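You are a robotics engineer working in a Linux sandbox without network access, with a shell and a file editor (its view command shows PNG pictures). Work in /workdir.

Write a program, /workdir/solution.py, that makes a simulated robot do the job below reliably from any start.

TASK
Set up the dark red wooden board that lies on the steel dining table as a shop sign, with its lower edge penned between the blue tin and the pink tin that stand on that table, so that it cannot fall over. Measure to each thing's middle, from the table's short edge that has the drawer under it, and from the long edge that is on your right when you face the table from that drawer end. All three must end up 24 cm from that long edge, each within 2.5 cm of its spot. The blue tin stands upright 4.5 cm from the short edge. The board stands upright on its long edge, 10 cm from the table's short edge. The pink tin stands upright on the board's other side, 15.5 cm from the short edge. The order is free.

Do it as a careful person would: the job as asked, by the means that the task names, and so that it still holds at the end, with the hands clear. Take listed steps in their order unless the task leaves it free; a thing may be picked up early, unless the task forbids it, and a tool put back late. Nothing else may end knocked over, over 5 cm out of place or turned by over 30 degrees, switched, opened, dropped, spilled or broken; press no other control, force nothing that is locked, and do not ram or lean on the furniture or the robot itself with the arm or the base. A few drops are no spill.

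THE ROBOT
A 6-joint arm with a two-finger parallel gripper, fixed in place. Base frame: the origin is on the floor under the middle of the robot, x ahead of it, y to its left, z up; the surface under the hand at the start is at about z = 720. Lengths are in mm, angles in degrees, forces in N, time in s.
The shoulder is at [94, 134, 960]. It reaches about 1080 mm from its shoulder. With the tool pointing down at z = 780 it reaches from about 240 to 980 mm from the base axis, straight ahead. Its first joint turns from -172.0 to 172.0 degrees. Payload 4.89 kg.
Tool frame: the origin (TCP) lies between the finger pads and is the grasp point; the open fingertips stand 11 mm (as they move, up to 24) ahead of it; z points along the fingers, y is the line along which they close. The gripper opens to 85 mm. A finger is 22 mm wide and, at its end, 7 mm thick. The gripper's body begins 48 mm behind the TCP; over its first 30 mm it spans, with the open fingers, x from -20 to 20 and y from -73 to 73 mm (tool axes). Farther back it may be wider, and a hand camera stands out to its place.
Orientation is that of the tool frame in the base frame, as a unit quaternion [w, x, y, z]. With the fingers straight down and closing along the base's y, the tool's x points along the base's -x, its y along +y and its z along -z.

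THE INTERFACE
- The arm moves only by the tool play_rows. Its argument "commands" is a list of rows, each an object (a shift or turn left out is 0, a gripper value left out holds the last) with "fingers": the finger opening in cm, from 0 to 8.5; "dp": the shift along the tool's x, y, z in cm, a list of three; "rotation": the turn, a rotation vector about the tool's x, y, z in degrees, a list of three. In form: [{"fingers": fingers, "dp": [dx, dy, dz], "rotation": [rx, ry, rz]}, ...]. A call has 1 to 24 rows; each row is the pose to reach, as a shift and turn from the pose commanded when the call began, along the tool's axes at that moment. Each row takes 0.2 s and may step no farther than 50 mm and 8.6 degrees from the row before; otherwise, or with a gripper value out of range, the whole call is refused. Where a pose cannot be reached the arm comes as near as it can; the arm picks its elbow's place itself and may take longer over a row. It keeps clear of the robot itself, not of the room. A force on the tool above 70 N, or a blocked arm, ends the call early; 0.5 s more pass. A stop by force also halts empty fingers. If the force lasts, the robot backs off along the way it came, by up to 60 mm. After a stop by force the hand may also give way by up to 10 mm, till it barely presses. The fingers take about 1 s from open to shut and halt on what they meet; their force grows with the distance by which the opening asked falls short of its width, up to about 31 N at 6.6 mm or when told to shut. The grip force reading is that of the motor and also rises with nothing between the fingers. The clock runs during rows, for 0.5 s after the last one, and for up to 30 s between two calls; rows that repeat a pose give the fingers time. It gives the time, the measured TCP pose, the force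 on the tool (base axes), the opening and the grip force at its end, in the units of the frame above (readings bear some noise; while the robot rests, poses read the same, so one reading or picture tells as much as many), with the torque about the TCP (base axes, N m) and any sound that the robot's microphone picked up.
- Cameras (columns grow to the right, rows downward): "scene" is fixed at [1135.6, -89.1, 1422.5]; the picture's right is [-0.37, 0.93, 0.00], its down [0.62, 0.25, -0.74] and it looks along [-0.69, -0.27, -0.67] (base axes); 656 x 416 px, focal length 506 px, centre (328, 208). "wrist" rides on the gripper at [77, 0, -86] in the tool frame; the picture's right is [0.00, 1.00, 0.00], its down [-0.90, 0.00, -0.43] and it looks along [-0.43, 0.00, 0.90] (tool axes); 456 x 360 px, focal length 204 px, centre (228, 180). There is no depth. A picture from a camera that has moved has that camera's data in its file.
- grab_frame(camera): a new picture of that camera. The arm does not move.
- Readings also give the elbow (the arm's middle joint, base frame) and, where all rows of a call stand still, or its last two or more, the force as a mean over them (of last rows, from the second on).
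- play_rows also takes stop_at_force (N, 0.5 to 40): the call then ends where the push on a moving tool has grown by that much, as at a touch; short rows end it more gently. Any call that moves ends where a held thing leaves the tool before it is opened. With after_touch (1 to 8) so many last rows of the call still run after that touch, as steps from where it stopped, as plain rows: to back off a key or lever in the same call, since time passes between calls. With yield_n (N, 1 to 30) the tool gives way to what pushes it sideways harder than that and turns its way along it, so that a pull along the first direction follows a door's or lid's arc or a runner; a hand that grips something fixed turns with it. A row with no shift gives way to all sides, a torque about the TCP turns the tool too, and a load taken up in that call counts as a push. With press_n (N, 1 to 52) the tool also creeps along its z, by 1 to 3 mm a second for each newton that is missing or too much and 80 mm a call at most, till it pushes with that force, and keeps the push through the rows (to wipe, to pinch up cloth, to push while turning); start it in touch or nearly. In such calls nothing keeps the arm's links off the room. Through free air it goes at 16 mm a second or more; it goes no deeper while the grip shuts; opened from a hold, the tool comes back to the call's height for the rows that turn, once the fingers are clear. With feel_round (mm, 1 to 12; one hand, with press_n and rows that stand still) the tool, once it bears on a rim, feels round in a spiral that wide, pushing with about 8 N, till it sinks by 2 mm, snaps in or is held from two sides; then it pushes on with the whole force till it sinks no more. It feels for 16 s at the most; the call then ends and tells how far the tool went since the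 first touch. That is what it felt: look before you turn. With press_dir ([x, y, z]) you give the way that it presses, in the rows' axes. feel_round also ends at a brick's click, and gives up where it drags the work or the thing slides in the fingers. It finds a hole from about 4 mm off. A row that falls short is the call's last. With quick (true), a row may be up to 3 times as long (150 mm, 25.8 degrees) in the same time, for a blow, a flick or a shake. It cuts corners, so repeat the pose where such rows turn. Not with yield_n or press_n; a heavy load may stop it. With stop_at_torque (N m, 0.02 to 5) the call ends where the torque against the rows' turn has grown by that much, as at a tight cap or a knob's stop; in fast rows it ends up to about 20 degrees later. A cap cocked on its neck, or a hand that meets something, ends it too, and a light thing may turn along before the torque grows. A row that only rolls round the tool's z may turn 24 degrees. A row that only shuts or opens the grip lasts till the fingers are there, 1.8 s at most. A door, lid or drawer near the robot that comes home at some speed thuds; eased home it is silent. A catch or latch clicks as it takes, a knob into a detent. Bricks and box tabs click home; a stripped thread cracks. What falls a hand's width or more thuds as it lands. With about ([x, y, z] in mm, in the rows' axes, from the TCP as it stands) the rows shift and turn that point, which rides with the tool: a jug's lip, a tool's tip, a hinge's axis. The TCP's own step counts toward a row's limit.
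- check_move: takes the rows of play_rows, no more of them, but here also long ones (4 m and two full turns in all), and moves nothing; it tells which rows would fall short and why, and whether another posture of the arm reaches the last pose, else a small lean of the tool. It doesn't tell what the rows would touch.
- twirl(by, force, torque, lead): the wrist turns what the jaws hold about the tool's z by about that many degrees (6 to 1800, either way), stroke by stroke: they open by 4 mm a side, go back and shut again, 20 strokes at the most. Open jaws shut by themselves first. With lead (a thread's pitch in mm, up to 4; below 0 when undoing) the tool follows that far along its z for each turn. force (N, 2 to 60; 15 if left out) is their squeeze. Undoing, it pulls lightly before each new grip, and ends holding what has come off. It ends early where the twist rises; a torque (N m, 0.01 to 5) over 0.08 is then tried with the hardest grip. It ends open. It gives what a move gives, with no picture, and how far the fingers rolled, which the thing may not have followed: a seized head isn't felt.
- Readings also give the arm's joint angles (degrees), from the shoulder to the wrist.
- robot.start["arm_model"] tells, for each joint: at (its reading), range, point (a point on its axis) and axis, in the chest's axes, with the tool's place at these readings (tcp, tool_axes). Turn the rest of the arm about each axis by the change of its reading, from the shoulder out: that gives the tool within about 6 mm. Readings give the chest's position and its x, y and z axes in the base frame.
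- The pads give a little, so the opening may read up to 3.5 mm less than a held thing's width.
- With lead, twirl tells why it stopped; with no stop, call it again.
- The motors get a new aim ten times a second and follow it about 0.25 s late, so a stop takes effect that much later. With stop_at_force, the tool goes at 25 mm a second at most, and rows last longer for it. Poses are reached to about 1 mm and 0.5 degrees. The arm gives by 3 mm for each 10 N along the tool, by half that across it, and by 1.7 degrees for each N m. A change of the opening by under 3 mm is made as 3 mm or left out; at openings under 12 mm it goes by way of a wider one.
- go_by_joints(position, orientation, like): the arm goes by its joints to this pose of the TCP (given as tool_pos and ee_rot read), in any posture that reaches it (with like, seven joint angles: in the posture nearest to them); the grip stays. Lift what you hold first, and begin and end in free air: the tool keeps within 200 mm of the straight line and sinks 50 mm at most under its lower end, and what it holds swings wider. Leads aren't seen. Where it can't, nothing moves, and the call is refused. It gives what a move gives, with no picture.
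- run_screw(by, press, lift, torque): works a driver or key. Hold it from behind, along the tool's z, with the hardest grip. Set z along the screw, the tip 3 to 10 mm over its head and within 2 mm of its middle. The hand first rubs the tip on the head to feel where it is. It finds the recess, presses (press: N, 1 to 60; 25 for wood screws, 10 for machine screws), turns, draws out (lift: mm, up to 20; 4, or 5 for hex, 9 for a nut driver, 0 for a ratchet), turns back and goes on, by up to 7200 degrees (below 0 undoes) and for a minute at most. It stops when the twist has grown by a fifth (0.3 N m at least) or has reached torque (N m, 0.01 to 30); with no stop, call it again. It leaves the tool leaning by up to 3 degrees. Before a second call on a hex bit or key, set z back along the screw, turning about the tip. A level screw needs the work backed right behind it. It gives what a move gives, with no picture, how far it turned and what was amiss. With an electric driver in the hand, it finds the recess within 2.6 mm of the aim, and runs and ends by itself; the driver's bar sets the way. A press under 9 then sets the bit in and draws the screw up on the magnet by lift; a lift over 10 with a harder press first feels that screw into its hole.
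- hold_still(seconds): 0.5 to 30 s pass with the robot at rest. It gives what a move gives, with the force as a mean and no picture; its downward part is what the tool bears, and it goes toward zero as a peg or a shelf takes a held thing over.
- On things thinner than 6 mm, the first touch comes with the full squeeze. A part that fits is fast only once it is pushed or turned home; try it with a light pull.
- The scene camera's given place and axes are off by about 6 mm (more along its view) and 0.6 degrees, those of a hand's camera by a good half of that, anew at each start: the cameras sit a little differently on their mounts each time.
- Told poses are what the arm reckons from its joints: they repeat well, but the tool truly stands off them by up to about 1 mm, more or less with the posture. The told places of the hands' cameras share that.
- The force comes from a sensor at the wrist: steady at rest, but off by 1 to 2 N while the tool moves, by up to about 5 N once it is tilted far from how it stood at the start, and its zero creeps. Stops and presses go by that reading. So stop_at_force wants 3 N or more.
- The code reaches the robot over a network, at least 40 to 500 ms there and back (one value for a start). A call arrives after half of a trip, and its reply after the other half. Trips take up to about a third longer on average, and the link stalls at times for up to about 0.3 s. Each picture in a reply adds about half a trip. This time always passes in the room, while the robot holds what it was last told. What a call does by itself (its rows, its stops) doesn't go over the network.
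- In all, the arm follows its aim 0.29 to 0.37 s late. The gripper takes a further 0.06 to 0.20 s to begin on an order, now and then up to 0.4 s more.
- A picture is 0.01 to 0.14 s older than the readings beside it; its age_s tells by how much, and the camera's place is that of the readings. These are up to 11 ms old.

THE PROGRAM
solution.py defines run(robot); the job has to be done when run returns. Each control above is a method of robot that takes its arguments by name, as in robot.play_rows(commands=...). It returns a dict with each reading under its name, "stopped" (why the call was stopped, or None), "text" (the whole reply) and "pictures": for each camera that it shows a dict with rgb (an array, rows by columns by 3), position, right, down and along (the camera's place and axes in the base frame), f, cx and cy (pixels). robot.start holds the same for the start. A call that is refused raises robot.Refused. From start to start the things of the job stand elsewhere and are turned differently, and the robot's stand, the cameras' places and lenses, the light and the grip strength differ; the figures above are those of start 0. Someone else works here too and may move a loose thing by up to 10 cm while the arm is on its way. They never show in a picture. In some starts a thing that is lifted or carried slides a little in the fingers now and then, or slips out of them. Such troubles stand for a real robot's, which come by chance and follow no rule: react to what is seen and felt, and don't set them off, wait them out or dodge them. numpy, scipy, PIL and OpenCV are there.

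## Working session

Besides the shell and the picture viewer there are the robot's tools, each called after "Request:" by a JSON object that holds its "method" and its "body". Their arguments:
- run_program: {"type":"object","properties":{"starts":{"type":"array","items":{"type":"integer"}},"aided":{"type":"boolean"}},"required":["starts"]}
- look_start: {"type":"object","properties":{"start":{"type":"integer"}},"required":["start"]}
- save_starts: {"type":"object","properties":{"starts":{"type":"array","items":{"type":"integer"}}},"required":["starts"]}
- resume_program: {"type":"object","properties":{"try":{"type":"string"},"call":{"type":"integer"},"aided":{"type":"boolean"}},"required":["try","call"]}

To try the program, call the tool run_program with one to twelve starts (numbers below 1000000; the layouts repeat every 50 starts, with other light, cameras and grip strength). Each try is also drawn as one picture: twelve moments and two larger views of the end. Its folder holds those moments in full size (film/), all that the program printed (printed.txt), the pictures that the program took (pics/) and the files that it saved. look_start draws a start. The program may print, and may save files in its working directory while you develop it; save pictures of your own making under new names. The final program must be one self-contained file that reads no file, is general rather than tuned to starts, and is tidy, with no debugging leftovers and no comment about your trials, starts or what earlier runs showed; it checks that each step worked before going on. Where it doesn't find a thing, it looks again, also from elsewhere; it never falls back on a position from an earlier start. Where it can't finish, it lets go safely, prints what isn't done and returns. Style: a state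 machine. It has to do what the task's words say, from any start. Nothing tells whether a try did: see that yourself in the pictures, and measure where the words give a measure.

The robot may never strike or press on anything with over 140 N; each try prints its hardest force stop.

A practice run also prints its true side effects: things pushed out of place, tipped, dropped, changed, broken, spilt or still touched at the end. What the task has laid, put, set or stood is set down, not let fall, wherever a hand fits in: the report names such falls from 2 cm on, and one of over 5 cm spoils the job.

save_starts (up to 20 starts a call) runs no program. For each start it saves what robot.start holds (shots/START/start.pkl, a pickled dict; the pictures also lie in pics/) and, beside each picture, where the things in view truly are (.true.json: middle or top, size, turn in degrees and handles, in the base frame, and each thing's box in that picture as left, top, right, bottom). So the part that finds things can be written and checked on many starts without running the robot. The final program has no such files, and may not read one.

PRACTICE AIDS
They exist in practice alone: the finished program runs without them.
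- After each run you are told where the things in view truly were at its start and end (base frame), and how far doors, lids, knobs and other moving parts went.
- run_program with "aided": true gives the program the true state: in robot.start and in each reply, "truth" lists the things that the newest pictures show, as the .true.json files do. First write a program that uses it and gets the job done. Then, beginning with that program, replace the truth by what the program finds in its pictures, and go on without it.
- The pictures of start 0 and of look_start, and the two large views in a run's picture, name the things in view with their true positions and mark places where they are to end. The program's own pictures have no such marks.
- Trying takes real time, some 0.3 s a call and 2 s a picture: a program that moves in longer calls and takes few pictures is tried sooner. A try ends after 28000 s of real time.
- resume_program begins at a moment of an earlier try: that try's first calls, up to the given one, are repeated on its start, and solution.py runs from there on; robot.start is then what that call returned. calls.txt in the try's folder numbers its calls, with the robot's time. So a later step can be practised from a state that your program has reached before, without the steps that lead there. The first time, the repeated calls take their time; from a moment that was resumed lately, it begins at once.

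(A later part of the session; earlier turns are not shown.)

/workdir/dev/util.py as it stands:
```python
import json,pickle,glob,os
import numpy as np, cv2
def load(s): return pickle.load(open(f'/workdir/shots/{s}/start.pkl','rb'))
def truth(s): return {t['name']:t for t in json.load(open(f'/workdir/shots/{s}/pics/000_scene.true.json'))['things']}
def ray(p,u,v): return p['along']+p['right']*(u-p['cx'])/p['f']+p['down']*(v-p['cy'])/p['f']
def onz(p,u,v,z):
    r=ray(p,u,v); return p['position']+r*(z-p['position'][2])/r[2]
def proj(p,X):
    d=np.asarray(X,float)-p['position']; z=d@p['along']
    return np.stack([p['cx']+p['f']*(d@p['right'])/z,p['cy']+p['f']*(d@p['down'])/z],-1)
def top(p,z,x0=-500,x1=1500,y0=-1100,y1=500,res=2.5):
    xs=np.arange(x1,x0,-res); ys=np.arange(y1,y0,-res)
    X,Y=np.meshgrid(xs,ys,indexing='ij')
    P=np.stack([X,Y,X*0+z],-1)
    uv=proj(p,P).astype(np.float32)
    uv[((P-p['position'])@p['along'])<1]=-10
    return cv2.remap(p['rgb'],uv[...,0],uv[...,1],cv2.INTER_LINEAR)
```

View /workdir/pics/t.png

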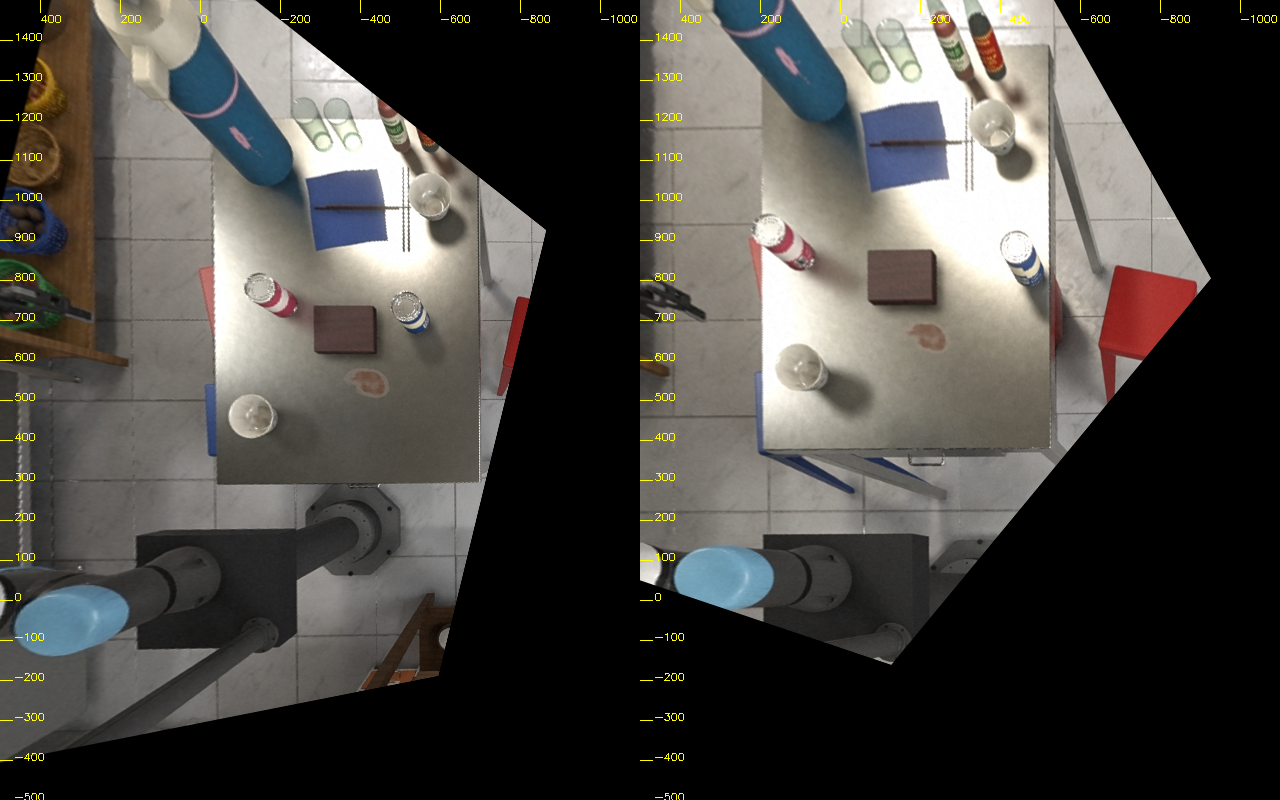

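```bash
cd /workdir/dev; cat > kin.py <<'E'
from util import *
from scipy.spatial.transform import Rotation as Ro
from scipy.optimize import least_squares
M=load(0)['arm_model']
def fk(q,pts=False):
    R=np.eye(3);t=np.zeros(3);P=[]
    for i in range(7):
        a=np.array(M['axis'][i]);p=np.array(M['point'][i])
        P.append(R@p+t+[0,0,960])
        if not a.any(): continue
        r=Ro.from_rotvec(a/np.linalg.norm(a)*np.radians(q[i]-M['at'][i])).as_matrix()
        t=t+R@(p-r@p);R=R@r
    T=R@np.array(M['tcp'])+t+[0,0,960];A=R@np.array(M['tool_axes']).T
    return (T,A,P) if pts else (T,A)
def ik(T,A,q0):
    def f(q):
        t,a=fk(q); return np.r_[t-T,200*Ro.from_matrix(a@A.T).as_rotvec(),1e-3*(q-q0)]
    r=least_squares(f,np.array(q0,float)); return r.x,np.linalg.norm(r.fun[:6])
DOWN=np.diag([-1.,1,-1])
def Rz(a): return Ro.from_euler('z',a,degrees=True).as_matrix()
def Ry(a): return Ro.from_euler('y',a,degrees=True).as_matrix()
if __name__=='__main__':
    np.set_printoptions(precision=0,suppress=True,linewidth=200)
    for ex,y,yaw in [(280,-420,0),(280,-520,0),(280,-420,15),(330,-420,0),(330,-420,15),(380,-370,0),(380,-370,15),(380,-370,25),(380,-270,25)]:
        q=np.array([-70,0,0,116,118,90,20.])
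        print(ex,y,yaw)
        for p in range(0,91,5):
            A=Rz(yaw)@Ry(-p)@Rz(-90)@DOWN
            T=np.array([ex-30,y,731+(90-p)*1.5])
            q,e=ik(T,A,q)
            if p%30==0 or p==75: print('  ',p,q,round(e,1),fk(q,1)[2][3],fk(q,1)[2][4],fk(q,1)[2][5])
E
python3 kin.py
```

```text
280 -420 0
   0 [-83.   8.   0. 126. 134.  90.   7.] 0.0 [  75.  -58. 1381.] [ 111. -337. 1108.] [ 237. -321. 1108.]
   30 [-99.  13.   0. 135. 143.  60. -10.] 0.0 [  51.  -99. 1373.] [  19. -302. 1040.] [ 145. -322. 1040.]
   60 [-111.   30.    0.  135.  133.   36.  -38.] 0.0 [ -10. -200. 1329.] [ -47. -295.  950.] [  71. -341.  950.]
   75 [-114.   40.    0.  129.  112.   28.  -60.] 0.0 [ -47. -252. 1285.] [ -77. -318.  900.] [  39. -371.  900.]
   90 [-116.   53.    0.  118.   81.   26.  -90.] 0.0 [ -79. -308. 1218.] [-107. -365.  831.] [   8. -420.  831.]
280 -520 0
   0 [-84.  19.  -0. 111. 130.  90.   6.] 0.0 [  82. -137. 1362.] [ 113. -434. 1108.] [ 239. -421. 1108.]
   30 [-97.  24.  -0. 119. 139.  60.  -8.] 0.0 [  46. -169. 1350.] [  16. -405. 1038.] [ 142. -421. 1038.]
   60 [-107.   37.    0.  119.  129.   34.  -32.] 0.0 [  -8. -245. 1301.] [ -55. -398.  942.] [  67. -435.  942.]
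   75 [-110.   45.    0.  114.  107.   25.  -54.] 0.0 [ -35. -286. 1260.] [ -82. -419.  894.] [  37. -461.  894.]
   90 [-111.   57.    0.  101.   68.   21.  -90.] 0.0 [ -58. -335. 1193.] [-111. -475.  831.] [   8. -520.  831.]
280 -420 15
   0 [-83.   8.  -0. 126. 134.  90.  -8.] 0.0 [  75.  -58. 1381.] [ 111. -337. 1108.] [ 237. -321. 1108.]
   30 [-98.  15.   0. 129. 132.  63. -26.] 0.0 [  52. -110. 1370.] [  21. -337. 1052.] [ 146. -355. 1052.]
   60 [-108.   31.   -0.  124.  112.   43.  -52.] 0.0 [  -1. -213. 1323.] [ -51. -366.  965.] [  70. -405.  965.]
   75 [-110.   42.    0.  118.   95.   38.  -70.] 0.0 [ -33. -270. 1275.] [ -80. -397.  907.] [  39. -441.  907.]
   90 [-111.   55.    0.  108.   72.   36.  -90.] 0.0 [ -59. -326. 1205.] [-102. -437.  831.] [  16. -483.  831.]
330 -420 0
   0 [-76.  11.  -0. 123. 133.  90.  14.] 0.0 [  86.  -76. 1377.] [ 153. -353. 1108.] [ 276. -323. 1108.]
   30 [-92.  16.  -0. 134. 148.  60.  -2.] 0.0 [  63. -115. 1369.] [  56. -316. 1033.] [ 183. -320. 1033.]
   60 [-104.   32.   -0.  136.  145.   33.  -27.] 0.0 [  11. -220. 1320.] [ -10. -299.  937.] [ 113. -331.  937.]
   75 [-108.   41.   -0.  131.  124.   23.  -51.] 0.0 [ -19. -269. 1280.] [ -35. -318.  891.] [  86. -357.  891.]
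   90 [-109.   53.   -0.  119.   81.   19.  -90.] 0.0 [ -43. -322. 1218.] [ -62. -379.  831.] [  58. -420.  831.]
330 -420 15
   0 [-76.  11.   0. 123. 133.  90.  -1.] 0.0 [  86.  -76. 1377.] [ 153. -353. 1108.] [ 276. -323. 1108.]
   30 [-91.  17.   0. 128. 135.  61. -19.] 0.0 [  64. -123. 1367.] [  59. -350. 1047.] [ 186. -353. 1047.]
   60 [-102.   32.    0.  125.  119.   39.  -45.] 0.0 [  21. -223. 1320.] [ -11. -371.  959.] [ 114. -397.  959.]
   75 [-104.   42.    0.  119.  100.   33.  -65.] 0.0 [  -5. -279. 1274.] [ -37. -402.  904.] [  86. -434.  904.]
   90 [-105.   55.    0.  108.   73.   30.  -90.] 0.0 [ -25. -337. 1205.] [ -56. -449.  831.] [  66. -483.  831.]
380 -370 0
   0 [-68.   9.   0. 125. 134.  90.  22.] 0.0 [  91.  -61. 1380.] [ 195. -324. 1108.] [ 313. -277. 1108.]
   30 [-85.  14.   0. 138. 155.  60.   6.] 0.0 [  76. -101. 1373.] [  93. -282. 1025.] [ 220. -271. 1025.]
   60 [-98.  34.   0. 143. 163.  31. -17.] 0.0 [  32. -235. 1313.] [  29. -255.  922.] [ 155. -274.  922.]
   75 [-102.   43.    0.  140.  144.   19.  -40.] 0.0 [   5. -286. 1270.] [   9. -267.  878.] [ 133. -294.  878.]
   90 [-104.   52.    0.  126.   88.   14.  -90.] 0.0 [ -12. -326. 1223.] [ -15. -340.  831.] [ 108. -370.  831.]
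380 -370 15
   0 [-68.   9.  -0. 125. 134.  90.   7.] 0.0 [  91.  -61. 1380.] [ 195. -324. 1108.] [ 313. -277. 1108.]
   30 [-85.  15.  -0. 133. 142.  60. -11.] 0.0 [  77. -106. 1371.] [  97. -314. 1040.] [ 224. -302. 1040.]
   60 [-96.  31.  -0. 133. 131.  36. -38.] 0.0 [  43. -215. 1326.] [  31. -326.  950.] [ 157. -340.  950.]
   75 [-99.  41.  -0. 127. 111.  28. -60.] 0.0 [  22. -274. 1283.] [   8. -356.  900.] [ 133. -377.  900.]
   90 [-100.   53.   -0.  116.   79.   25.  -90.] 0.0 [   5. -335. 1216.] [  -9. -410.  831.] [ 116. -433.  831.]
380 -370 25
   0 [-68.   9.  -0. 125. 134.  90.  -3.] 0.0 [  91.  -61. 1380.] [ 195. -324. 1108.] [ 313. -277. 1108.]
   30 [-84.  16.  -0. 129. 134.  62. -21.] 0.0 [  79. -113. 1369.] [ 104. -337. 1049.] [ 230. -323. 1049.]
   60 [-94.  31.  -0. 126. 117.  41. -48.] 0.0 [  50. -221. 1323.] [  39. -373.  962.] [ 166. -383.  962.]
   75 [-97.  42.  -0. 119.  98.  35. -67.] 0.0 [  33. -283. 1276.] [  18. -409.  905.] [ 144. -424.  905.]
   90 [-98.  55.  -0. 109.  73.  33. -90.] 0.0 [  20. -344. 1207.] [   5. -455.  831.] [ 131. -472.  831.]
380 -270 25
   0 [-63.  -1.   0. 136. 135.  90.   2.] 0.0 [  64.    7. 1385.] [ 191. -239. 1108.] [ 304. -181. 1108.]
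   30 [-82.   6.   0. 143. 139.  61. -19.] 0.0 [  73.  -41. 1383.] [ 101. -241. 1047.] [ 227. -224. 1047.]
   60 [-96.  25.  -0. 141. 125.  42. -50.] 0.0 [  50. -181. 1344.] [  41. -272.  963.] [ 167. -284.  963.]
   75 [-99.  38.  -0. 135. 109.  37. -69.] 0.0 [  27. -259. 1295.] [  19. -306.  906.] [ 145. -326.  906.]
   90 [-100.   52.   -0.  125.   87.   35.  -90.] 0.0 [   9. -330. 1222.] [   6. -350.  831.] [ 131. -372.  831.]
```

```bash
cd /workdir; cat > solution.py <<'E'
import numpy as np, pickle
from scipy.spatial.transform import Rotation as Ro
DOWN=np.diag([-1.,1,-1])
def Rz(a): return Ro.from_euler('z',a,degrees=True).as_matrix()
def Ry(a): return Ro.from_euler('y',a,degrees=True).as_matrix()
class Arm:
    def __init__(s,robot):
        s.r=robot; s.T={}; s.log=[]; s.take(robot.start,'start')
    def take(s,rep,tag):
        s.rep=rep
        if 'tool_pos' in rep:
            s.p=np.array(rep['tool_pos'],float); w,x,y,z=rep['ee_rot']; s.R=Ro.from_quat([x,y,z,w]).as_matrix()
        tr=rep.get('truth') or []
        if isinstance(tr,dict): tr=tr['things']
        for t in tr: s.T[t['name']]=t
        print(tag,'t',rep.get('time_s'),s.p,'F',rep.get('force'),'M',rep.get('ft_torque'),'open',rep.get('opening'),rep.get('finger_force'),'q',rep.get('joint angles'),rep.get('stopped'),list(rep.get('pictures',{})))
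        print('     ',[(t['name'][:5],t.get('centre'),t.get('yaw'),t.get('tilt')) for t in tr if t['name'][:3] in('alt','sar','lyc')])
    def go(s,p,R=None,step=40,turn=7,fingers=None,tag='go',**kw):
        p=np.array(p,float); R=s.R if R is None else R
        while True:
            d=s.R.T@(p-s.p); rv=Ro.from_matrix(s.R.T@R).as_rotvec(degrees=True)
            n=int(max(1,np.ceil(np.linalg.norm(d)/step),np.ceil(np.linalg.norm(rv)/turn)))
            rows=[]
            for i in range(1,min(n,23)+1):
                row={'dp':list(d*i/n/10),'rotation':list(rv*i/n)}
                if fingers is not None: row['fingers']=fingers
                rows.append(row)
            rows.append(rows[-1])
            rep=s.r.play_rows(commands=rows,**kw); s.take(rep,tag)
            if n<=23 or rep['stopped']: return rep
    def grip(s,f,n=6):
        s.take(s.r.play_rows(commands=[{'fingers':f}]*n),'grip')
    def look(s,c='wrist'):
        s.take(s.r.grab_frame(camera=c),'look')
def run(robot):
    a=Arm(robot); T=a.T
    e=T['dining table end']['top']; ex=e[0]-100; gy=e[1]
    b=np.array(T['altar tablet']['centre'])
    a.go([b[0]-100,b[1],1050],DOWN); print(a.rep['text']); a.look(); print(a.rep['text'])
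    a.go([b[0]+85,b[1],800],DOWN)
    a.go([b[0]+85,b[1],738],DOWN,step=15,stop_at_force=10)
    a.go([ex+17+62.5+11+40,b[1],738],DOWN,step=15,tag='push')
    a.go([ex+17+62.5+11,b[1],738],DOWN,step=6,tag='push')
    a.go(a.p+[10,0,0],DOWN)
    a.go(a.p+[0,0,150],DOWN)
    b=np.array(T['altar tablet']['centre'])
    a.go([ex-60,b[1],900],Rz(-90)@DOWN)
    H=Ry(-90)@Rz(-90)@DOWN
    a.go([ex-100,b[1],800],H,fingers=5.0)
    a.go([ex-100,b[1],731],H)
    a.go([ex-30,b[1],731],H,step=10,stop_at_force=10)
    a.grip(0)
    a.go(a.p+[0,0,30],H,step=8)
    a.go([ex+20,b[1]-40,800],H,step=15)
    V=Rz(-90)@DOWN
    a.go([ex+100,gy,880],V,turn=5)
    a.go([ex+100,gy,800],V,step=5,stop_at_force=6)
    a.grip(6.0)
    a.go(a.p+[0,0,100],V,step=15)
    for name,x,R in(('sardines tin',45,DOWN),('lychees tin',155,Rz(-179)@DOWN)):
        a.look('scene')
        t=np.array(T[name]['centre'])
        a.go([t[0],t[1],920],Rz(-70)@DOWN,fingers=8.5)
        a.go([t[0],t[1],830])
        a.go([t[0],t[1],775],step=10,stop_at_force=10)
        a.grip(0)
        a.go([t[0],t[1],925],step=20)
        a.go([ex+x,gy,925],R)
        a.go([ex+x,gy,790],R,step=20)
        a.go([ex+x,gy,760],R,step=4,stop_at_force=6)
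        a.grip(8.5)
        a.go(a.p+[0,0,140],R,step=20)
    a.look('scene')
E
```

```text
(no output)
```

Request:
{"method": "run_program", "body": {"starts": [8], "aided": true}}

```text
start 8: the program ran to its end; ended at 96 s after 43 calls; force stops 1, the hardest at 77 N; side effects: none; picture: runs/004_start8/film.png
truly, at the start (base frame, mm): sardines tin middle [657.0, -623.0, 760.0], turned 174.0 degrees; dining table end top [380.0, -520.0, 720.0], turned -90.0 degrees; altar tablet middle [697.0, -400.0, 731.0], turned -90.0 degrees; lychees tin middle [716.0, -182.0, 760.0], turned 160.0 degrees; used rice bowl middle [460.0, -180.0, 747.0], turned -90.0 degrees
truly, at the end (base frame, mm): sardines tin middle [657.0, -623.0, 760.0], turned 173.0 degrees; dining table end top [380.0, -520.0, 720.0], turned -90.0 degrees; altar tablet middle [298.0, -424.0, 731.0], turned -90.0 degrees; lychees tin middle [460.0, -573.0, 760.0], turned 47.0 degrees; used rice bowl middle [460.0, -180.0, 747.0], turned -90.0 degrees
0, 91.6, 132.4, 90.2, 43.0] None []
      [('sardi', [657.0, -623.0, 760.0], 173.0, 0), ('altar', [298.0, -424.0, 731.0], -90.0, 90), ('lyche', [716.0, -182.0, 760.0], 160.0, 0)]
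go t 82.8 [ 716.1 -182.6  924.4] F [-0.1, 0.0, -4.5] M [-0.01, -0.03, 0.0] open 73.7 30.2 q [-26.8, 29.8, 0.0, 84.7, 114.4, 90.2, 43.0] None []
      [('sardi', [657.0, -623.0, 760.0], 173.0, 0), ('altar', [298.0, -424.0, 731.0], -90.0, 90), ('lyche', [716.0, -183.0, 909.0], 160.0, 0)]
go t 86.8 [ 434.3 -519.8  925. ] F [0.2, 0.1, -0.3] M [-0.02, 0.01, 0.01] open 62.0 0.9 q [-66.4, 24.8, 0.0, 92.3, 116.8, 89.9, 112.7] stopped in row 17: the held thing left the tool; the commanded pose is now the measured one []
      [('sardi', [657.0, -623.0, 760.0], 173.0, 0), ('altar', [298.0, -424.0, 731.0], -90.0, 90), ('lyche', [458.0, -558.0, 760.0], 46.0, 0)]
go t 89.4 [ 434.9 -522.   823.2] F [-0.8, 1.4, 5.5] M [-0.02, -0.11, 0.03] open 0.0 24.9 q [-66.7, 32.2, 0.0, 98.6, 132.0, 89.2, 112.4] stopped in row 8: the force on the tool passed its limit at 77 N (the readings are from after the stop); the commanded pose is now the measured one []
      [('sardi', [657.0, -623.0, 760.0], 173.0, 0), ('altar', [298.0, -424.0, 731.0], -90.0, 90), ('lyche', [459.0, -560.0, 760.0], 46.0, 0)]
go t 90.5 [ 435.  -521.   823.2] F [-0.2, -0.2, 0.8] M [-0.02, -0.09, 0.03] open 0.0 25.2 q [-66.6, 32.2, 0.0, 98.7, 132.0, 89.3, 112.4] stopped in row 3: the force on the tool changed by as much as was asked; the commanded pose now lies on the row's line, as far along as the tool got []
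      [('sardi', [657.0, -623.0, 760.0], 173.0, 0), ('altar', [298.0, -424.0, 731.0], -90.0, 90), ('lyche', [459.0, -560.0, 760.0], 46.0, 0)]
grip t 93.7 [ 435.  -520.9  823. ] F [0.1, -0.4, -0.2] M [0.03, -0.01, 0.04] open 85.0 0.0 q [-66.6, 32.2, 0.0, 98.7, 132.0, 89.3, 112.4] None []
      [('sardi', [657.0, -623.0, 760.0], 173.0, 0), ('altar', [298.0, -424.0, 731.0], -90.0, 90), ('lyche', [460.0, -573.0, 760.0], 47.0, 0)]
go t 96.2 [ 435.1 -521.3  962.8] F [0.0, 0.2, -0.1] M [-0.03, -0.03, 0.01] open 85.0 0.0 q [-66.2, 22.9, 0.0, 89.0, 111.7, 90.2, 112.7] None []
      [('sardi', [657.0, -623.0, 760.0], 173.0, 0), ('altar', [298.0, -424.0, 731.0], -90.0, 90), ('lyche', [460.0, -573.0, 760.0], 47.0, 0)]
look t None [ 435.1 -521.3  962.8] F None M None open None None q None None ['scene']
      [('sardi', [657.0, -623.0, 760.0], 173.0, 0), ('altar', [298.0, -424.0, 731.0], -90.0, 90), ('lyche', [460.0, -573.0, 760.0], 47.0, 0)]
```

```bash
cd /workdir; ls runs/004_start8 runs/004_start8/pics; cut -c1-260 runs/004_start8/printed.txt | head -90
```

```text
runs/004_start8:
calls.txt
film
film.png
pics
printed.txt
solution.py

runs/004_start8/pics:
000_scene.json
000_scene.png
000_wrist.json
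000_wrist.png
002_wrist.json
002_wrist.png
028_scene.json
028_scene.png
042_scene.json
042_scene.png
057_scene.json
057_scene.png
start t 0.0 [ 504.6 -142.8 1019.7] F [0.0, 0.0, 0.0] M [0.0, 0.0, 0.0] open 85.0 0.1 q [-34.5, -3.4, 0.0, 111.6, 108.2, 90.0, -34.5] None ['scene', 'wrist']
      [('sardi', [657.0, -623.0, 760.0], 174.0, 0), ('altar', [697.0, -400.0, 731.0], -90.0, 90), ('lyche', [716.0, -182.0, 760.0], 160.0, 0)]
go t 2.3 [ 597.1 -399.9 1049.5] F [0.0, 0.0, -0.1] M [0.01, -0.01, 0.02] open 85.0 0.1 q [-48.2, 23.4, 0.0, 75.2, 98.5, 90.0, -48.2] None []
      [('sardi', [657.0, -623.0, 760.0], 174.0, 0), ('altar', [697.0, -400.0, 731.0], -90.0, 90), ('lyche', [716.0, -182.0, 760.0], 160.0, 0)]
time_s: 2.3
tool_pos: [597.1, -399.9, 1049.5]
ee_rot: [0.0, 0.0, 1.0, 0.001]
force: [0.0, 0.0, -0.1]
ft_torque: [0.01, -0.01, 0.02]
opening: 85.0
finger_force: 0.1
joint angles: [-48.2, 23.4, 0.0, 75.2, 98.5, 90.0, -48.2]
elbow: [178.0, -121.0, 1350.0]
joints allow a turn about the tool's z of: [220.0, -120.0]
chest position: [0.1, -0.0, 959.9]
chest axes: [[1.0, -0.0001, 0.0], [0.0001, 1.0, 0.0], [0.0, 0.0, 1.0]]
look t None [ 597.1 -399.9 1049.5] F None M None open None None q None None ['wrist']
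      [('sardi', [657.0, -623.0, 760.0], 174.0, 0), ('altar', [697.0, -400.0, 731.0], -90.0, 90), ('lyche', [716.0, -182.0, 760.0], 160.0, 0)]
taken
go t 4.9 [ 782.4 -400.2  800.6] F [-0.3, 0.3, -0.1] M [-0.05, -0.06, 0.01] open 85.0 0.2 q [-38.3, 56.4, 0.0, 56.5, 112.9, 90.0, -38.4] None []
      [('sardi', [657.0, -623.0, 760.0], 174.0, 0), ('altar', [697.0, -400.0, 731.0], -90.0, 90), ('lyche', [716.0, -182.0, 760.0], 160.0, 0)]
go t 8.4 [ 781.2 -400.8  737.8] F [-0.2, 0.0, 0.2] M [0.0, -0.03, 0.04] open 85.0 0.0 q [-38.4, 60.7, 0.0, 58.0, 118.7, 90.0, -38.4] None []
      [('sardi', [657.0, -623.0, 760.0], 174.0, 0), ('altar', [657.0, -433.0, 731.0], -90.0, 90), ('lyche', [716.0, -182.0, 760.0], 160.0, 0)]
push t 13.9 [ 440.9 -399.9  738. ] F [0.0, -0.2, -0.5] M [0.05, -0.01, 0.02] open 85.0 0.1 q [-60.4, 33.2, 0.0, 115.6, 148.9, 90.0, -60.5] None []
      [('sardi', [657.0, -623.0, 760.0], 174.0, 0), ('altar', [367.0, -435.0, 731.0], -90.0, 90), ('lyche', [716.0, -182.0, 760.0], 160.0, 0)]
push t 15.4 [ 409.7 -399.9  738. ] F [0.1, 0.4, -0.7] M [-0.04, -0.01, 0.04] open 85.0 0.1 q [-63.4, 31.6, 0.0, 119.2, 150.8, 90.0, -63.5] None []
      [('sardi', [657.0, -623.0, 760.0], 174.0, 0), ('altar', [336.0, -435.0, 731.0], -90.0, 90), ('lyche', [716.0, -182.0, 760.0], 160.0, 0)]
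push t 17.7 [ 370.9 -399.6  738. ] F [-0.1, -0.1, -0.5] M [0.02, -0.02, 0.0] open 85.0 0.1 q [-67.4, 29.7, 0.0, 123.3, 153.0, 90.0, -67.5] None []
      [('sardi', [657.0, -623.0, 760.0], 174.0, 0), ('altar', [297.0, -436.0, 731.0], -90.0, 90), ('lyche', [716.0, -182.0, 760.0], 160.0, 0)]
go t 18.8 [ 380.7 -400.   737.9] F [-0.3, -0.2, -0.5] M [0.05, -0.05, 0.01] open 85.0 0.0 q [-66.4, 30.2, 0.0, 122.2, 152.4, 90.0, -66.4] None []
      [('sardi', [657.0, -623.0, 760.0], 174.0, 0), ('altar', [297.0, -436.0, 731.0], -90.0, 90), ('lyche', [716.0, -182.0, 760.0], 160.0, 0)]
go t 20.6 [ 380.8 -399.   887.8] F [-0.2, 0.2, -0.5] M [-0.03, -0.05, 0.01] open 85.0 0.0 q [-66.4, 12.1, 0.0, 116.8, 128.8, 90.0, -66.4] None []
      [('sardi', [657.0, -623.0, 760.0], 174.0, 0), ('altar', [297.0, -436.0, 731.0], -90.0, 90), ('lyche', [716.0, -182.0, 760.0], 160.0, 0)]
go t 24.1 [ 220.4 -436.4  900.1] F [-0.2, 0.4, -0.5] M [-0.06, -0.05, 0.01] open 85.0 0.1 q [-86.7, 4.8, 0.0, 123.2, 128.0, 89.9, 3.3] None []
      [('sardi', [657.0, -623.0, 760.0], 174.0, 0), ('altar', [297.0, -436.0, 731.0], -90.0, 90), ('lyche', [716.0, -182.0, 760.0], 160.0, 0)]
go t 26.4 [ 196.7 -437.   843.6] F [-0.7, -2.7, 1.5] M [0.25, 0.07, 0.31] open 50.3 0.1 q [-114.4, 15.6, 0.0, 131.3, 120.2, 44.9, -35.5] None []
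      [('sardi', [657.0, -623.0, 760.0], 174.0, 0), ('altar', [297.0, -436.0, 731.0], -90.0, 90), ('lyche', [716.0, -182.0, 760.0], 160.0, 0)]
go t 27.3 [ 196.7 -436.9  843.5] F [-0.4, -2.6, 1.7] M [0.25, 0.12, 0.3] open 50.3 0.0 q [-114.4, 15.5, 0.0, 131.3, 120.3, 45.0, -35.4] None []
      [('sardi', [657.0, -623.0, 760.0], 174.0, 0), ('altar', [297.0, -436.0, 731.0], -90.0, 90), ('lyche', [716.0, -182.0, 760.0], 160.0, 0)]
go t 28.2 [ 197.9 -436.9  842.5] F [-0.6, -2.5, 1.6] M [0.24, 0.11, 0.3] open 50.3 0.1 q [-114.5, 15.9, 0.0, 131.3, 120.2, 44.6, -35.7] None []
      [('sardi', [657.0, -623.0, 760.0], 174.0, 0), ('altar', [297.0, -436.0, 731.0], -90.0, 90), ('lyche', [716.0, -182.0, 760.0], 160.0, 0)]
grip t 30.8 [ 197.7 -437.   842.7] F [-0.9, -2.4, 1.7] M [0.24, 0.08, 0.28] open 0.0 22.0 q [-114.5, 15.8, 0.0, 131.3, 120.1, 44.6, -35.8] None []
      [('sardi', [657.0, -623.0, 760.0], 174.0, 0), ('altar', [297.0, -436.0, 731.0], -90.0, 90), ('lyche', [716.0, -182.0, 760.0], 160.0, 0)]
go t 31.7 [ 197.7 -437.   842.7] F [-0.5, -2.3, 1.4] M [0.23, 0.09, 0.28] open 0.0 22.1 q [-114.5, 15.8, 0.0, 131.3, 120.1, 44.6, -35.8] None []
      [('sardi', [657.0, -623.0, 760.0], 174.0, 0), ('altar', [297.0, -436.0, 731.0], -90.0, 90), ('lyche', [716.0, -182.0, 760.0], 160.0, 0)]
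go t 32.6 [ 197.7 -437.   842.7] F [-0.6, -2.5, 1.7] M [0.25, 0.12, 0.3] open 0.0 22.1 q [-114.5, 15.8, 0.0, 131.3, 120.1, 44.6, -35.8] None []
      [('sardi', [657.0, -623.0, 760.0], 174.0, 0), ('altar', [297.0, -436.0, 731.0], -90.0, 90), ('lyche', [716.0, -182.0, 760.0], 160.0, 0)]
go t 35.7 [ 380.2 -519.5  880.4] F [-0.2, 0.3, -0.3] M [-0.06, -0.04, 0.03] open 0.0 22.1 q [-71.1, 24.1, 0.0, 101.0, 125.4, 89.9, 18.9] None []
      [('sardi', [657.0, -623.0, 760.0], 174.0, 0), ('altar', [297.0, -436.0, 731.0], -90.0, 90), ('lyche', [716.0, -182.0, 760.0], 160.0, 0)]
go t 40.0 [ 379.3 -520.1  799.6] F [0.1, 0.5, 0.0] M [-0.06, 0.0, 0.03] open 0.0 22.5 q [-71.2, 31.4, 0.0, 104.5, 136.1, 89.9, 18.8] None []
      [('sardi', [657.0, -623.0, 760.0], 174.0, 0), ('altar', [297.0, -436.0, 731.0], -90.0, 90), ('lyche', [716.0, -182.0, 760.0], 160.0, 0)]
grip t 42.8 [ 379.2 -520.1  799.7] F [-0.2, -0.1, 0.0] M [-0.01, -0.03, 0.02] open 60.5 0.0 q [-71.1, 31.5, 0.0, 104.1, 135.4, 90.1, 18.8] None []
      [('sardi', [657.0, -623.0, 760.0], 174.0, 0), ('altar', [297.0, -436.0, 731.0], -90.0, 90), ('lyche', [716.0, -182.0, 760.0], 160.0, 0)]
go t 45.1 [ 379.3 -519.5  899.9] F [0.0, 0.1, -0.4] M [-0.01, -0.01, 0.01] open 60.5 0.1 q [-71.1, 22.7, 0.0, 99.7, 122.3, 90.1, 19.3] None []
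      [('sardi', [657.0, -623.0, 760.0], 174.0, 0), ('altar', [297.0, -436.0, 731.0], -90.0, 90), ('lyche', [716.0, -182.0, 760.0], 160.0, 0)]
look t None [ 379.3 -519.5  899.9] F None M None open None None q None None ['scene']
      [('sardi', [657.0, -623.0, 760.0], 174.0, 0), ('altar', [297.0, -436.0, 731.0], -90.0, 90), ('lyche', [716.0, -182.0, 760.0], 160.0, 0)]
go t 47.7 [ 657.3 -622.   921.3] F [-0.2, 0.1, -0.1] M [-0.02, -0.04, 0.0] open 85.0 0.0 q [-55.2, 57.8, 0.0, 35.6, 93.6, 89.6, 14.8] None []
      [('sardi', [657.0, -623.0, 760.0], 174.0, 0), ('altar', [297.0, -436.0, 731.0], -90.0, 90), ('lyche', [716.0, -182.0, 760.0], 160.0, 0)]
go t 49.2 [ 656.6 -623.4  829.8] F [-0.3, 0.2, 0.1] M [-0.02, -0.05, 0.03] open 85.0 0.2 q [-55.3, 60.8, 0.0, 43.3, 104.4, 89.6, 14.7] None []
      [('sardi', [657.0, -623.0, 760.0], 174.0, 0), ('altar', [297.0, -436.0, 731.0], -90.0, 90), ('lyche', [716.0, -182.0, 760.0], 160.0, 0)]
go t 52.3 [ 656.7 -623.5  775.1] F [0.0, -0.1, 0.0] M [0.01, -0.01, 0.06] open 85.0 0.0 q [-55.3, 63.9, 0.0, 45.5, 109.7, 89.6, 14.7] None []
      [('sardi', [657.0, -623.0, 760.0], 174.0, 0), ('altar', [297.0, -436.0, 731.0], -90.0, 90), ('lyche', [716.0, -182.0, 760.0], 160.0, 0)]
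grip t 54.6 [ 656.8 -623.4  775.3] F [0.0, 0.9, 0.0] M [-0.12, 0.03, 0.06] open 73.3 30.7 q [-55.3, 63.9, 0.0, 45.6, 109.7, 89.6, 14.7] None []
      [('sardi', [657.0, -623.0, 760.0], 174.0, 0), ('altar', [297.0, -436.0, 731.0], -90.0, 90), ('lyche', [716.0, -182.0, 760.0], 160.0, 0)]
go t 56.1 [ 657.3 -622.9  862.8] F [0.1, 0.3, -0.4] M [-0.05, -0.02, 0.02] open 38.6 1.3 q [-55.2, 59.5, 0.0, 41.0, 100.7, 89.9, 14.8] stopped in row 5: the held thing left the tool; the commanded pose is now the measured one []
      [('sardi', [657.0, -623.0, 760.0], 173.0, 0), ('altar', [297.0, -436.0, 731.0], -90.0, 90), ('lyche', [716.0, -182.0, 760.0], 160.0, 0)]
go t 59.2 [ 324.6 -520.5  925.4] F [0.0, -0.1, -0.4] M [0.05, -0.03, 0.05] open 0.0 19.5 q [-76.4, 17.7, 0.0, 102.6, 120.4, 89.8, -76.4] None []
      [('sardi', [657.0, -623.0, 760.0], 173.0, 0), ('altar', [297.0, -436.0, 731.0], -90.0, 90), ('lyche', [716.0, -182.0, 760.0], 160.0, 0)]
go t 61.6 [ 325.2 -519.4  789.8] F [-0.2, 0.1, -0.2] M [-0.03, -0.05, 0.02] open 0.0 19.6 q [-76.1, 29.9, 0.0, 109.1, 138.9, 90.3, -76.0] None []
      [('sardi', [657.0, -623.0, 760.0], 173.0, 0), ('altar', [297.0, -436.0, 731.0], -90.0, 90), ('lyche', [716.0, -182.0, 760.0], 160.0, 0)]
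go t 63.9 [ 324.9 -519.8  765.6] F [-0.1, -0.3, 0.7] M [-0.01, -0.01, 0.04] open 0.0 19.7 q [-76.3, 32.6, 0.0, 109.8, 142.3, 89.8, -76.3] stopped in row 9: the force on the tool changed by as much as was asked; the commanded pose now lies on the row's line, as
      [('sardi', [657.0, -623.0, 760.0], 173.0, 0), ('altar', [298.0, -436.0, 731.0], -90.0, 90), ('lyche', [716.0, -182.0, 760.0], 160.0, 0)]
grip t 67.0 [ 325.  -519.7  765.8] F [-0.1, -0.2, 0.1] M [0.01, -0.05, 0.03] open 85.0 0.2 q [-76.3, 32.5, 0.0, 109.8, 142.3, 89.8, -76.3] None []
      [('sardi', [657.0, -623.0, 760.0], 173.0, 0), ('altar', [298.0, -424.0, 731.0], -90.0, 90), ('lyche', [716.0, -182.0, 760.0], 160.0, 0)]
go t 69.5 [ 325.  -519.5  906.1] F [0.4, 0.0, -0.2] M [-0.01, 0.03, 0.02] open 85.0 0.1 q [-76.3, 19.1, 0.0, 103.9, 123.0, 89.8, -76.3] None []
      [('sardi', [657.0, -623.0, 760.0], 173.0, 0), ('altar', [298.0, -424.0, 731.0], -90.0, 90), ('lyche', [716.0, -182.0, 760.0], 160.0, 0)]
look t None [ 325.  -519.5  906.1] F None M None open None None q None None ['scene']
      [('sardi', [657.0, -623.0, 760.0], 173.0, 0), ('altar', [298.0, -424.0, 731.0], -90.0, 90), ('lyche', [716.0, -182.0, 760.0], 160.0, 0)]
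go t 73.1 [ 715.6 -181.   917.4] F [-0.3, -0.1, -0.5] M [0.0, -0.06, 0.03] open 85.0 0.0 q [-26.7, 30.1, 0.0, 85.3, 115.3, 90.3, 43.1] None []
      [('sardi', [657.0, -623.0, 760.0], 173.0, 0), ('altar', [298.0, -424.0, 731.0], -90.0, 90), ('lyche', [716.0, -182.0, 760.0], 160.0, 0)]
go t 74.7 [ 716.5 -182.5  829.9] F [0.0, 0.1, -0.2] M [-0.02, -0.02, 0.03] open 85.0 0.0 q [-26.8, 36.3, 0.0, 89.7, 125.9, 90.2, 43.0] None []
      [('sardi', [657.0, -623.0, 760.0], 173.0, 0), ('altar', [298.0, -424.0, 731.0], -90.0, 90), ('lyche', [716.0, -182.0, 760.0], 160.0, 0)]
go t 77.8 [ 715.7 -181.4  775.3] F [-0.2, 0.0, 0.0] M [-0.02, -0.03, 0.05] open 85.0 0.0 q [-26.7, 40.8, 0.0, 91.6, 132.3, 90.2, 43.0] None []
      [('sardi', [657.0, -623.0, 760.0], 173.0, 0), ('altar', [298.0, -424.0, 731.0], -90.0, 90), ('lyche', [716.0, -182.0, 760.0], 160.0, 0)]
grip t 80.3 [ 715.7 -181.3  775.5] F [-0.5, -0.2, -0.2] M [0.02, 0.02, 0.04] open 73.7 30.9 q [-26.7, 40.8, 0.0, 91.6, 132.4, 90.2, 43.0] None []
      [('sardi', [657.0, -623.0, 760.0], 173.0, 0), ('altar', [298.0, -424.0, 731.0], -90.0, 90), ('lyche', [716.0, -182.0, 760.0], 160.0, 0)]
go t 82.8 [ 716.1 -182.6  924.4] F [-0.1, 0.0, -4.5] M [-0.01, -0.03, 0.0] open 73.7 30.2 q [-26.8, 29.8, 0.0, 84.7, 114.4, 90.2, 43.0] None []
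      [('sardi', [657.0, -623.0, 760.0], 173.0, 0), ('altar', [298.0, -424.0, 731.0], -90.0, 90), ('lyche', [716.0, -183.0, 909.0], 160.0, 0)]
go t 86.8 [ 434.3 -519.8  925. ] F [0.2, 0.1, -0.3] M [-0.02, 0.01, 0.01] open 62.0 0.9 q [-66.4, 24.8, 0.0, 92.3, 116.8, 89.9, 112.7] stopped in row 17: the held thing left the tool; the commanded pose is now the measured one []
```

View /workdir/runs/004_start8/film.png

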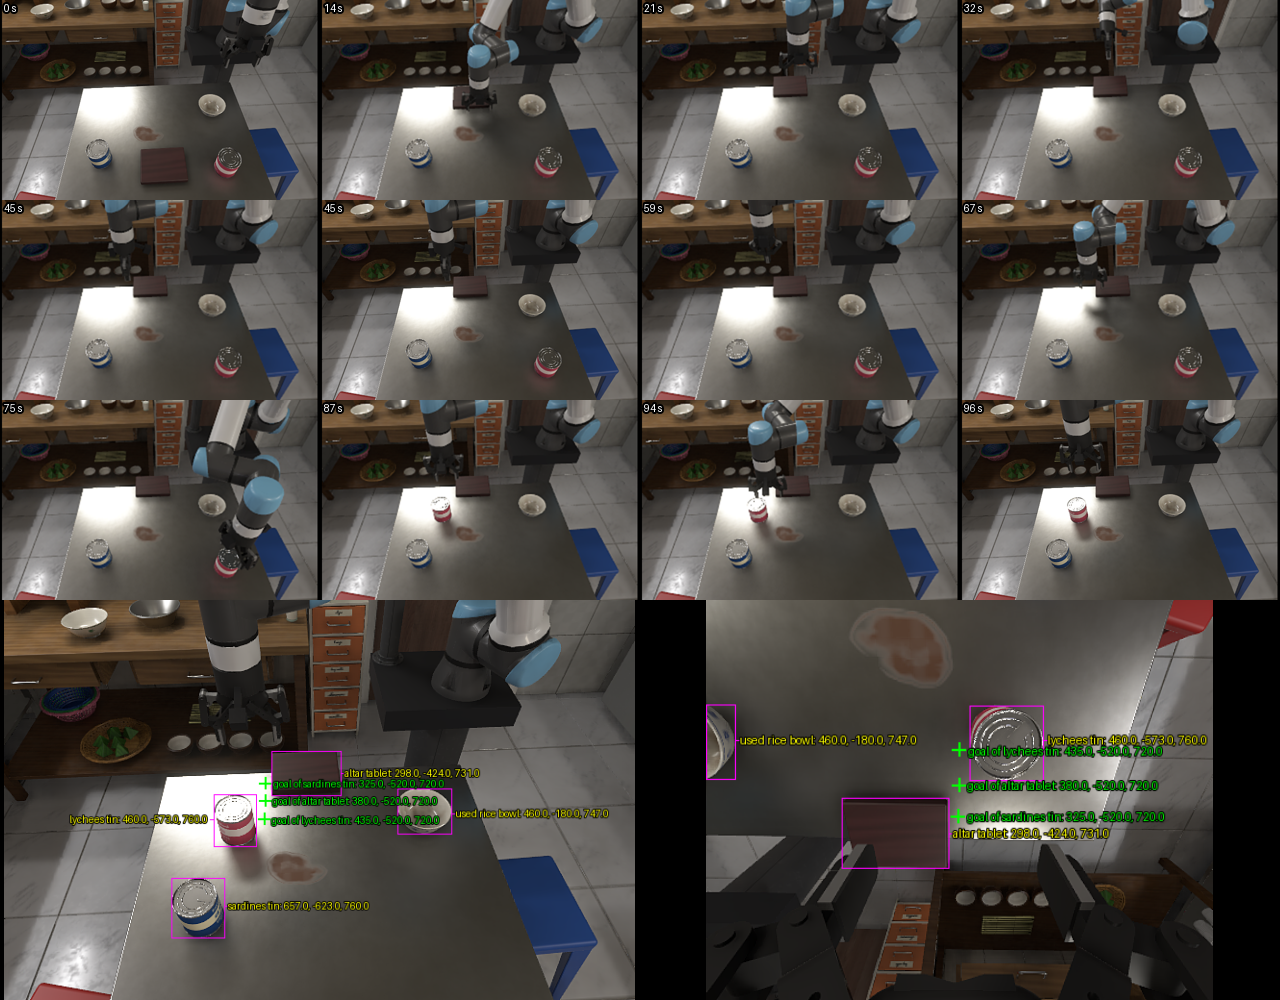

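```bash
cd /workdir; cp solution.py dev/exp1.py; python3 - <<'E'
s=open('dev/exp1.py').read()
s=s[:s.index('def run')]
open('dev/head.py','w').write(s)
s+='''
def chk(a,poses):
    rows=[{'dp':list(a.R.T@(np.array(p)-a.p)/10),'rotation':list(Ro.from_matrix(a.R.T@R).as_rotvec(degrees=True))} for p,R in poses]
    try: r=a.r.check_move(commands=rows)
    except a.r.Refused as e: return 'REF '+str(e)
    return r
def run(robot):
    a=Arm(robot)
    a.go([260,-480,920],Rz(-90)@DOWN)
    first=True
    for x,y,yaw in [(180,-436,0),(250,-436,0),(220,-520,0),(220,-600,0),(220,-520,15),(220,-520,30),(220,-600,20),(220,-520,-15),(320,-400,0),(320,-400,20),(220,-440,45),(220,-520,45)]:
        poses=[([260+(x-260)*f,-480+(y+480)*f,920+(731-920)*f],Rz(yaw*f)@Ry(-90*f)@Rz(-90)@DOWN) for f in np.linspace(0,1,10)[1:]]
        r=chk(a,poses)
        if first: print(r); first=False
        print(x,y,yaw,r if isinstance(r,str) else r['text'])
'''
open('solution.py','w').write(s)
E
```

```text
(no output)
```

Request:
{"method": "run_program", "body": {"starts": [8], "aided": true}}

```text
start 8: the program ran to its end; ended at 4 s after 13 calls; force stops 0; side effects: none; picture: runs/005_start8/film.png
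truly, at the start (base frame, mm): sardines tin middle [657.0, -623.0, 760.0], turned 174.0 degrees; dining table end top [380.0, -520.0, 720.0], turned -90.0 degrees; altar tablet middle [697.0, -400.0, 731.0], turned -90.0 degrees; lychees tin middle [716.0, -182.0, 760.0], turned 160.0 degrees; used rice bowl middle [460.0, -180.0, 747.0], turned -90.0 degrees
truly, at the end (base frame, mm): sardines tin middle [657.0, -623.0, 760.0], turned 174.0 degrees; dining table end top [380.0, -520.0, 720.0], turned -90.0 degrees; altar tablet middle [697.0, -400.0, 731.0], turned -90.0 degrees; lychees tin middle [716.0, -182.0, 760.0], turned 160.0 degrees; table drawer middle [442.0, -400.0, 623.0], slid to 0.0 (shut 0.0, open 255.0); used rice bowl middle [460.0, -180.0, 747.0], turned -90.0 degrees
truly, parts that move: table drawer slides from 0 (shut) to 255 (open) mm: 0 at the start, 0 to 0 on the way, 0 at the end
start t 0.0 [ 504.6 -142.8 1019.7] F [0.0, 0.0, 0.0] M [0.0, 0.0, 0.0] open 85.0 0.1 q [-34.5, -3.4, 0.0, 111.6, 108.2, 90.0, -34.5] None ['scene', 'wrist']
      [('sardi', [657.0, -623.0, 760.0], 174.0, 0), ('altar', [697.0, -400.0, 731.0], -90.0, 90), ('lyche', [716.0, -182.0, 760.0], 160.0, 0)]
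go t 3.5 [ 259.4 -480.1  920. ] F [0.1, 0.3, -0.3] M [-0.04, 0.0, 0.02] open 85.0 0.0 q [-82.4, 10.2, 0.0, 113.3, 123.5, 89.9, 7.6] None []
      [('sardi', [657.0, -623.0, 760.0], 174.0, 0), ('altar', [697.0, -400.0, 731.0], -90.0, 90), ('lyche', [716.0, -182.0, 760.0], 160.0, 0)]
{'stopped': None, 'text': "would fall short: row 5, 6, 7, 8, 9 (row 5: the arm would meet the robot's body; short by 7.0 mm and 3.0 degrees; another posture of the arm reaches the last pose)", 'would fall short': "row 5, 6, 7, 8, 9 (row 5: the arm would meet the robot's body; short by 7.0 mm and 3.0 degrees; another posture of the arm reaches the last pose)", 'truth': [{'name': 'sardines tin', 'centre': [657.0, -623.0, 760.0], 'size': [74.0, 74.0, 80.0], 'yaw': 174.0, 'tilt': 0, 'foot_top_z': [720.0, 800.0]}, {'name': 'dining table end', 'top': [380.0, -520.0, 720.0], 'size': [400.0, 160.0], 'yaw': -90.0}, {'name': 'altar tablet', 'centre': [697.0, -400.0, 731.0], 'size': [160.0, 22.0, 125.0], 'yaw': -90.0, 'tilt': 90, 'foot_top_z': [720.0, 742.0]}, {'name': 'lychees tin', 'centre': [716.0, -182.0, 760.0], 'size': [74.0, 74.0, 80.0], 'yaw': 160.0, 'tilt': 0, 'foot_top_z': [720.0, 800.0]}, {'name': 'used rice bowl', 'centre': [460.0, -180.0, 747.0], 'size': [112.0, 107.0, 53.0], 'yaw': -90.0, 'tilt': 0, 'foot_top_z': [720.0, 773.0]}], 'pictures': {}}
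180 -436 0 would fall short: row 5, 6, 7, 8, 9 (row 5: the arm would meet the robot's body; short by 7.0 mm and 3.0 degrees; another posture of the arm reaches the last pose)
250 -436 0 every row is in reach
220 -520 0 every row is in reach
220 -600 0 every row is in reach
220 -520 15 every row is in reach
220 -520 30 every row is in reach
220 -600 20 every row is in reach
220 -520 -15 every row is in reach
320 -400 0 every row is in reach
320 -400 20 every row is in reach
220 -440 45 every row is in reach
220 -520 45 every row is in reach
```

```bash
cd /workdir; cat $(ls -d runs/* | tail -1)/printed.txt | cut -c1-900
```

```text
start t 0.0 [ 504.6 -142.8 1019.7] F [0.0, 0.0, 0.0] M [0.0, 0.0, 0.0] open 85.0 0.1 q [-34.5, -3.4, 0.0, 111.6, 108.2, 90.0, -34.5] None ['scene', 'wrist']
      [('sardi', [657.0, -623.0, 760.0], 174.0, 0), ('altar', [697.0, -400.0, 731.0], -90.0, 90), ('lyche', [716.0, -182.0, 760.0], 160.0, 0)]
go t 3.5 [ 259.4 -480.1  920. ] F [0.1, 0.3, -0.3] M [-0.04, 0.0, 0.02] open 85.0 0.0 q [-82.4, 10.2, 0.0, 113.3, 123.5, 89.9, 7.6] None []
      [('sardi', [657.0, -623.0, 760.0], 174.0, 0), ('altar', [697.0, -400.0, 731.0], -90.0, 90), ('lyche', [716.0, -182.0, 760.0], 160.0, 0)]
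{'stopped': None, 'text': "would fall short: row 5, 6, 7, 8, 9 (row 5: the arm would meet the robot's body; short by 7.0 mm and 3.0 degrees; another posture of the arm reaches the last pose)", 'would fall short': "row 5, 6, 7, 8, 9 (row 5: the arm would meet the robot's body; short by 7.0 mm and 3.0 degrees; another posture of the arm reaches the last pose)", 'truth': [{'name': 'sardines tin', 'centre': [657.0, -623.0, 760.0], 'size': [74.0, 74.0, 80.0], 'yaw': 174.0, 'tilt': 0, 'foot_top_z': [720.0, 800.0]}, {'name': 'dining table end', 'top': [380.0, -520.0, 720.0], 'size': [400.0, 160.0], 'yaw': -90.0}, {'name': 'altar tablet', 'centre': [697.0, -400.0, 731.0], 'size': [160.0, 22.0, 125.0], 'yaw': -90.0, 'tilt': 90, 'foot_top_z': [720.0, 742.0]}, {'name': 'lychees tin', 'centre': [716.0, -182.0, 760.0], 'size': [74.0, 74.0, 80.0], 'yaw': 160.0, 'tilt': 0, 'foot_top_z': [720.0, 800.0]}
180 -436 0 would fall short: row 5, 6, 7, 8, 9 (row 5: the arm would meet the robot's body; short by 7.0 mm and 3.0 degrees; another posture of the arm reaches the last pose)
250 -436 0 every row is in reach
220 -520 0 every row is in reach
220 -600 0 every row is in reach
220 -520 15 every row is in reach
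220 -520 30 every row is in reach
220 -600 20 every row is in reach
220 -520 -15 every row is in reach
320 -400 0 every row is in reach
320 -400 20 every row is in reach
220 -440 45 every row is in reach
220 -520 45 every row is in reach
```

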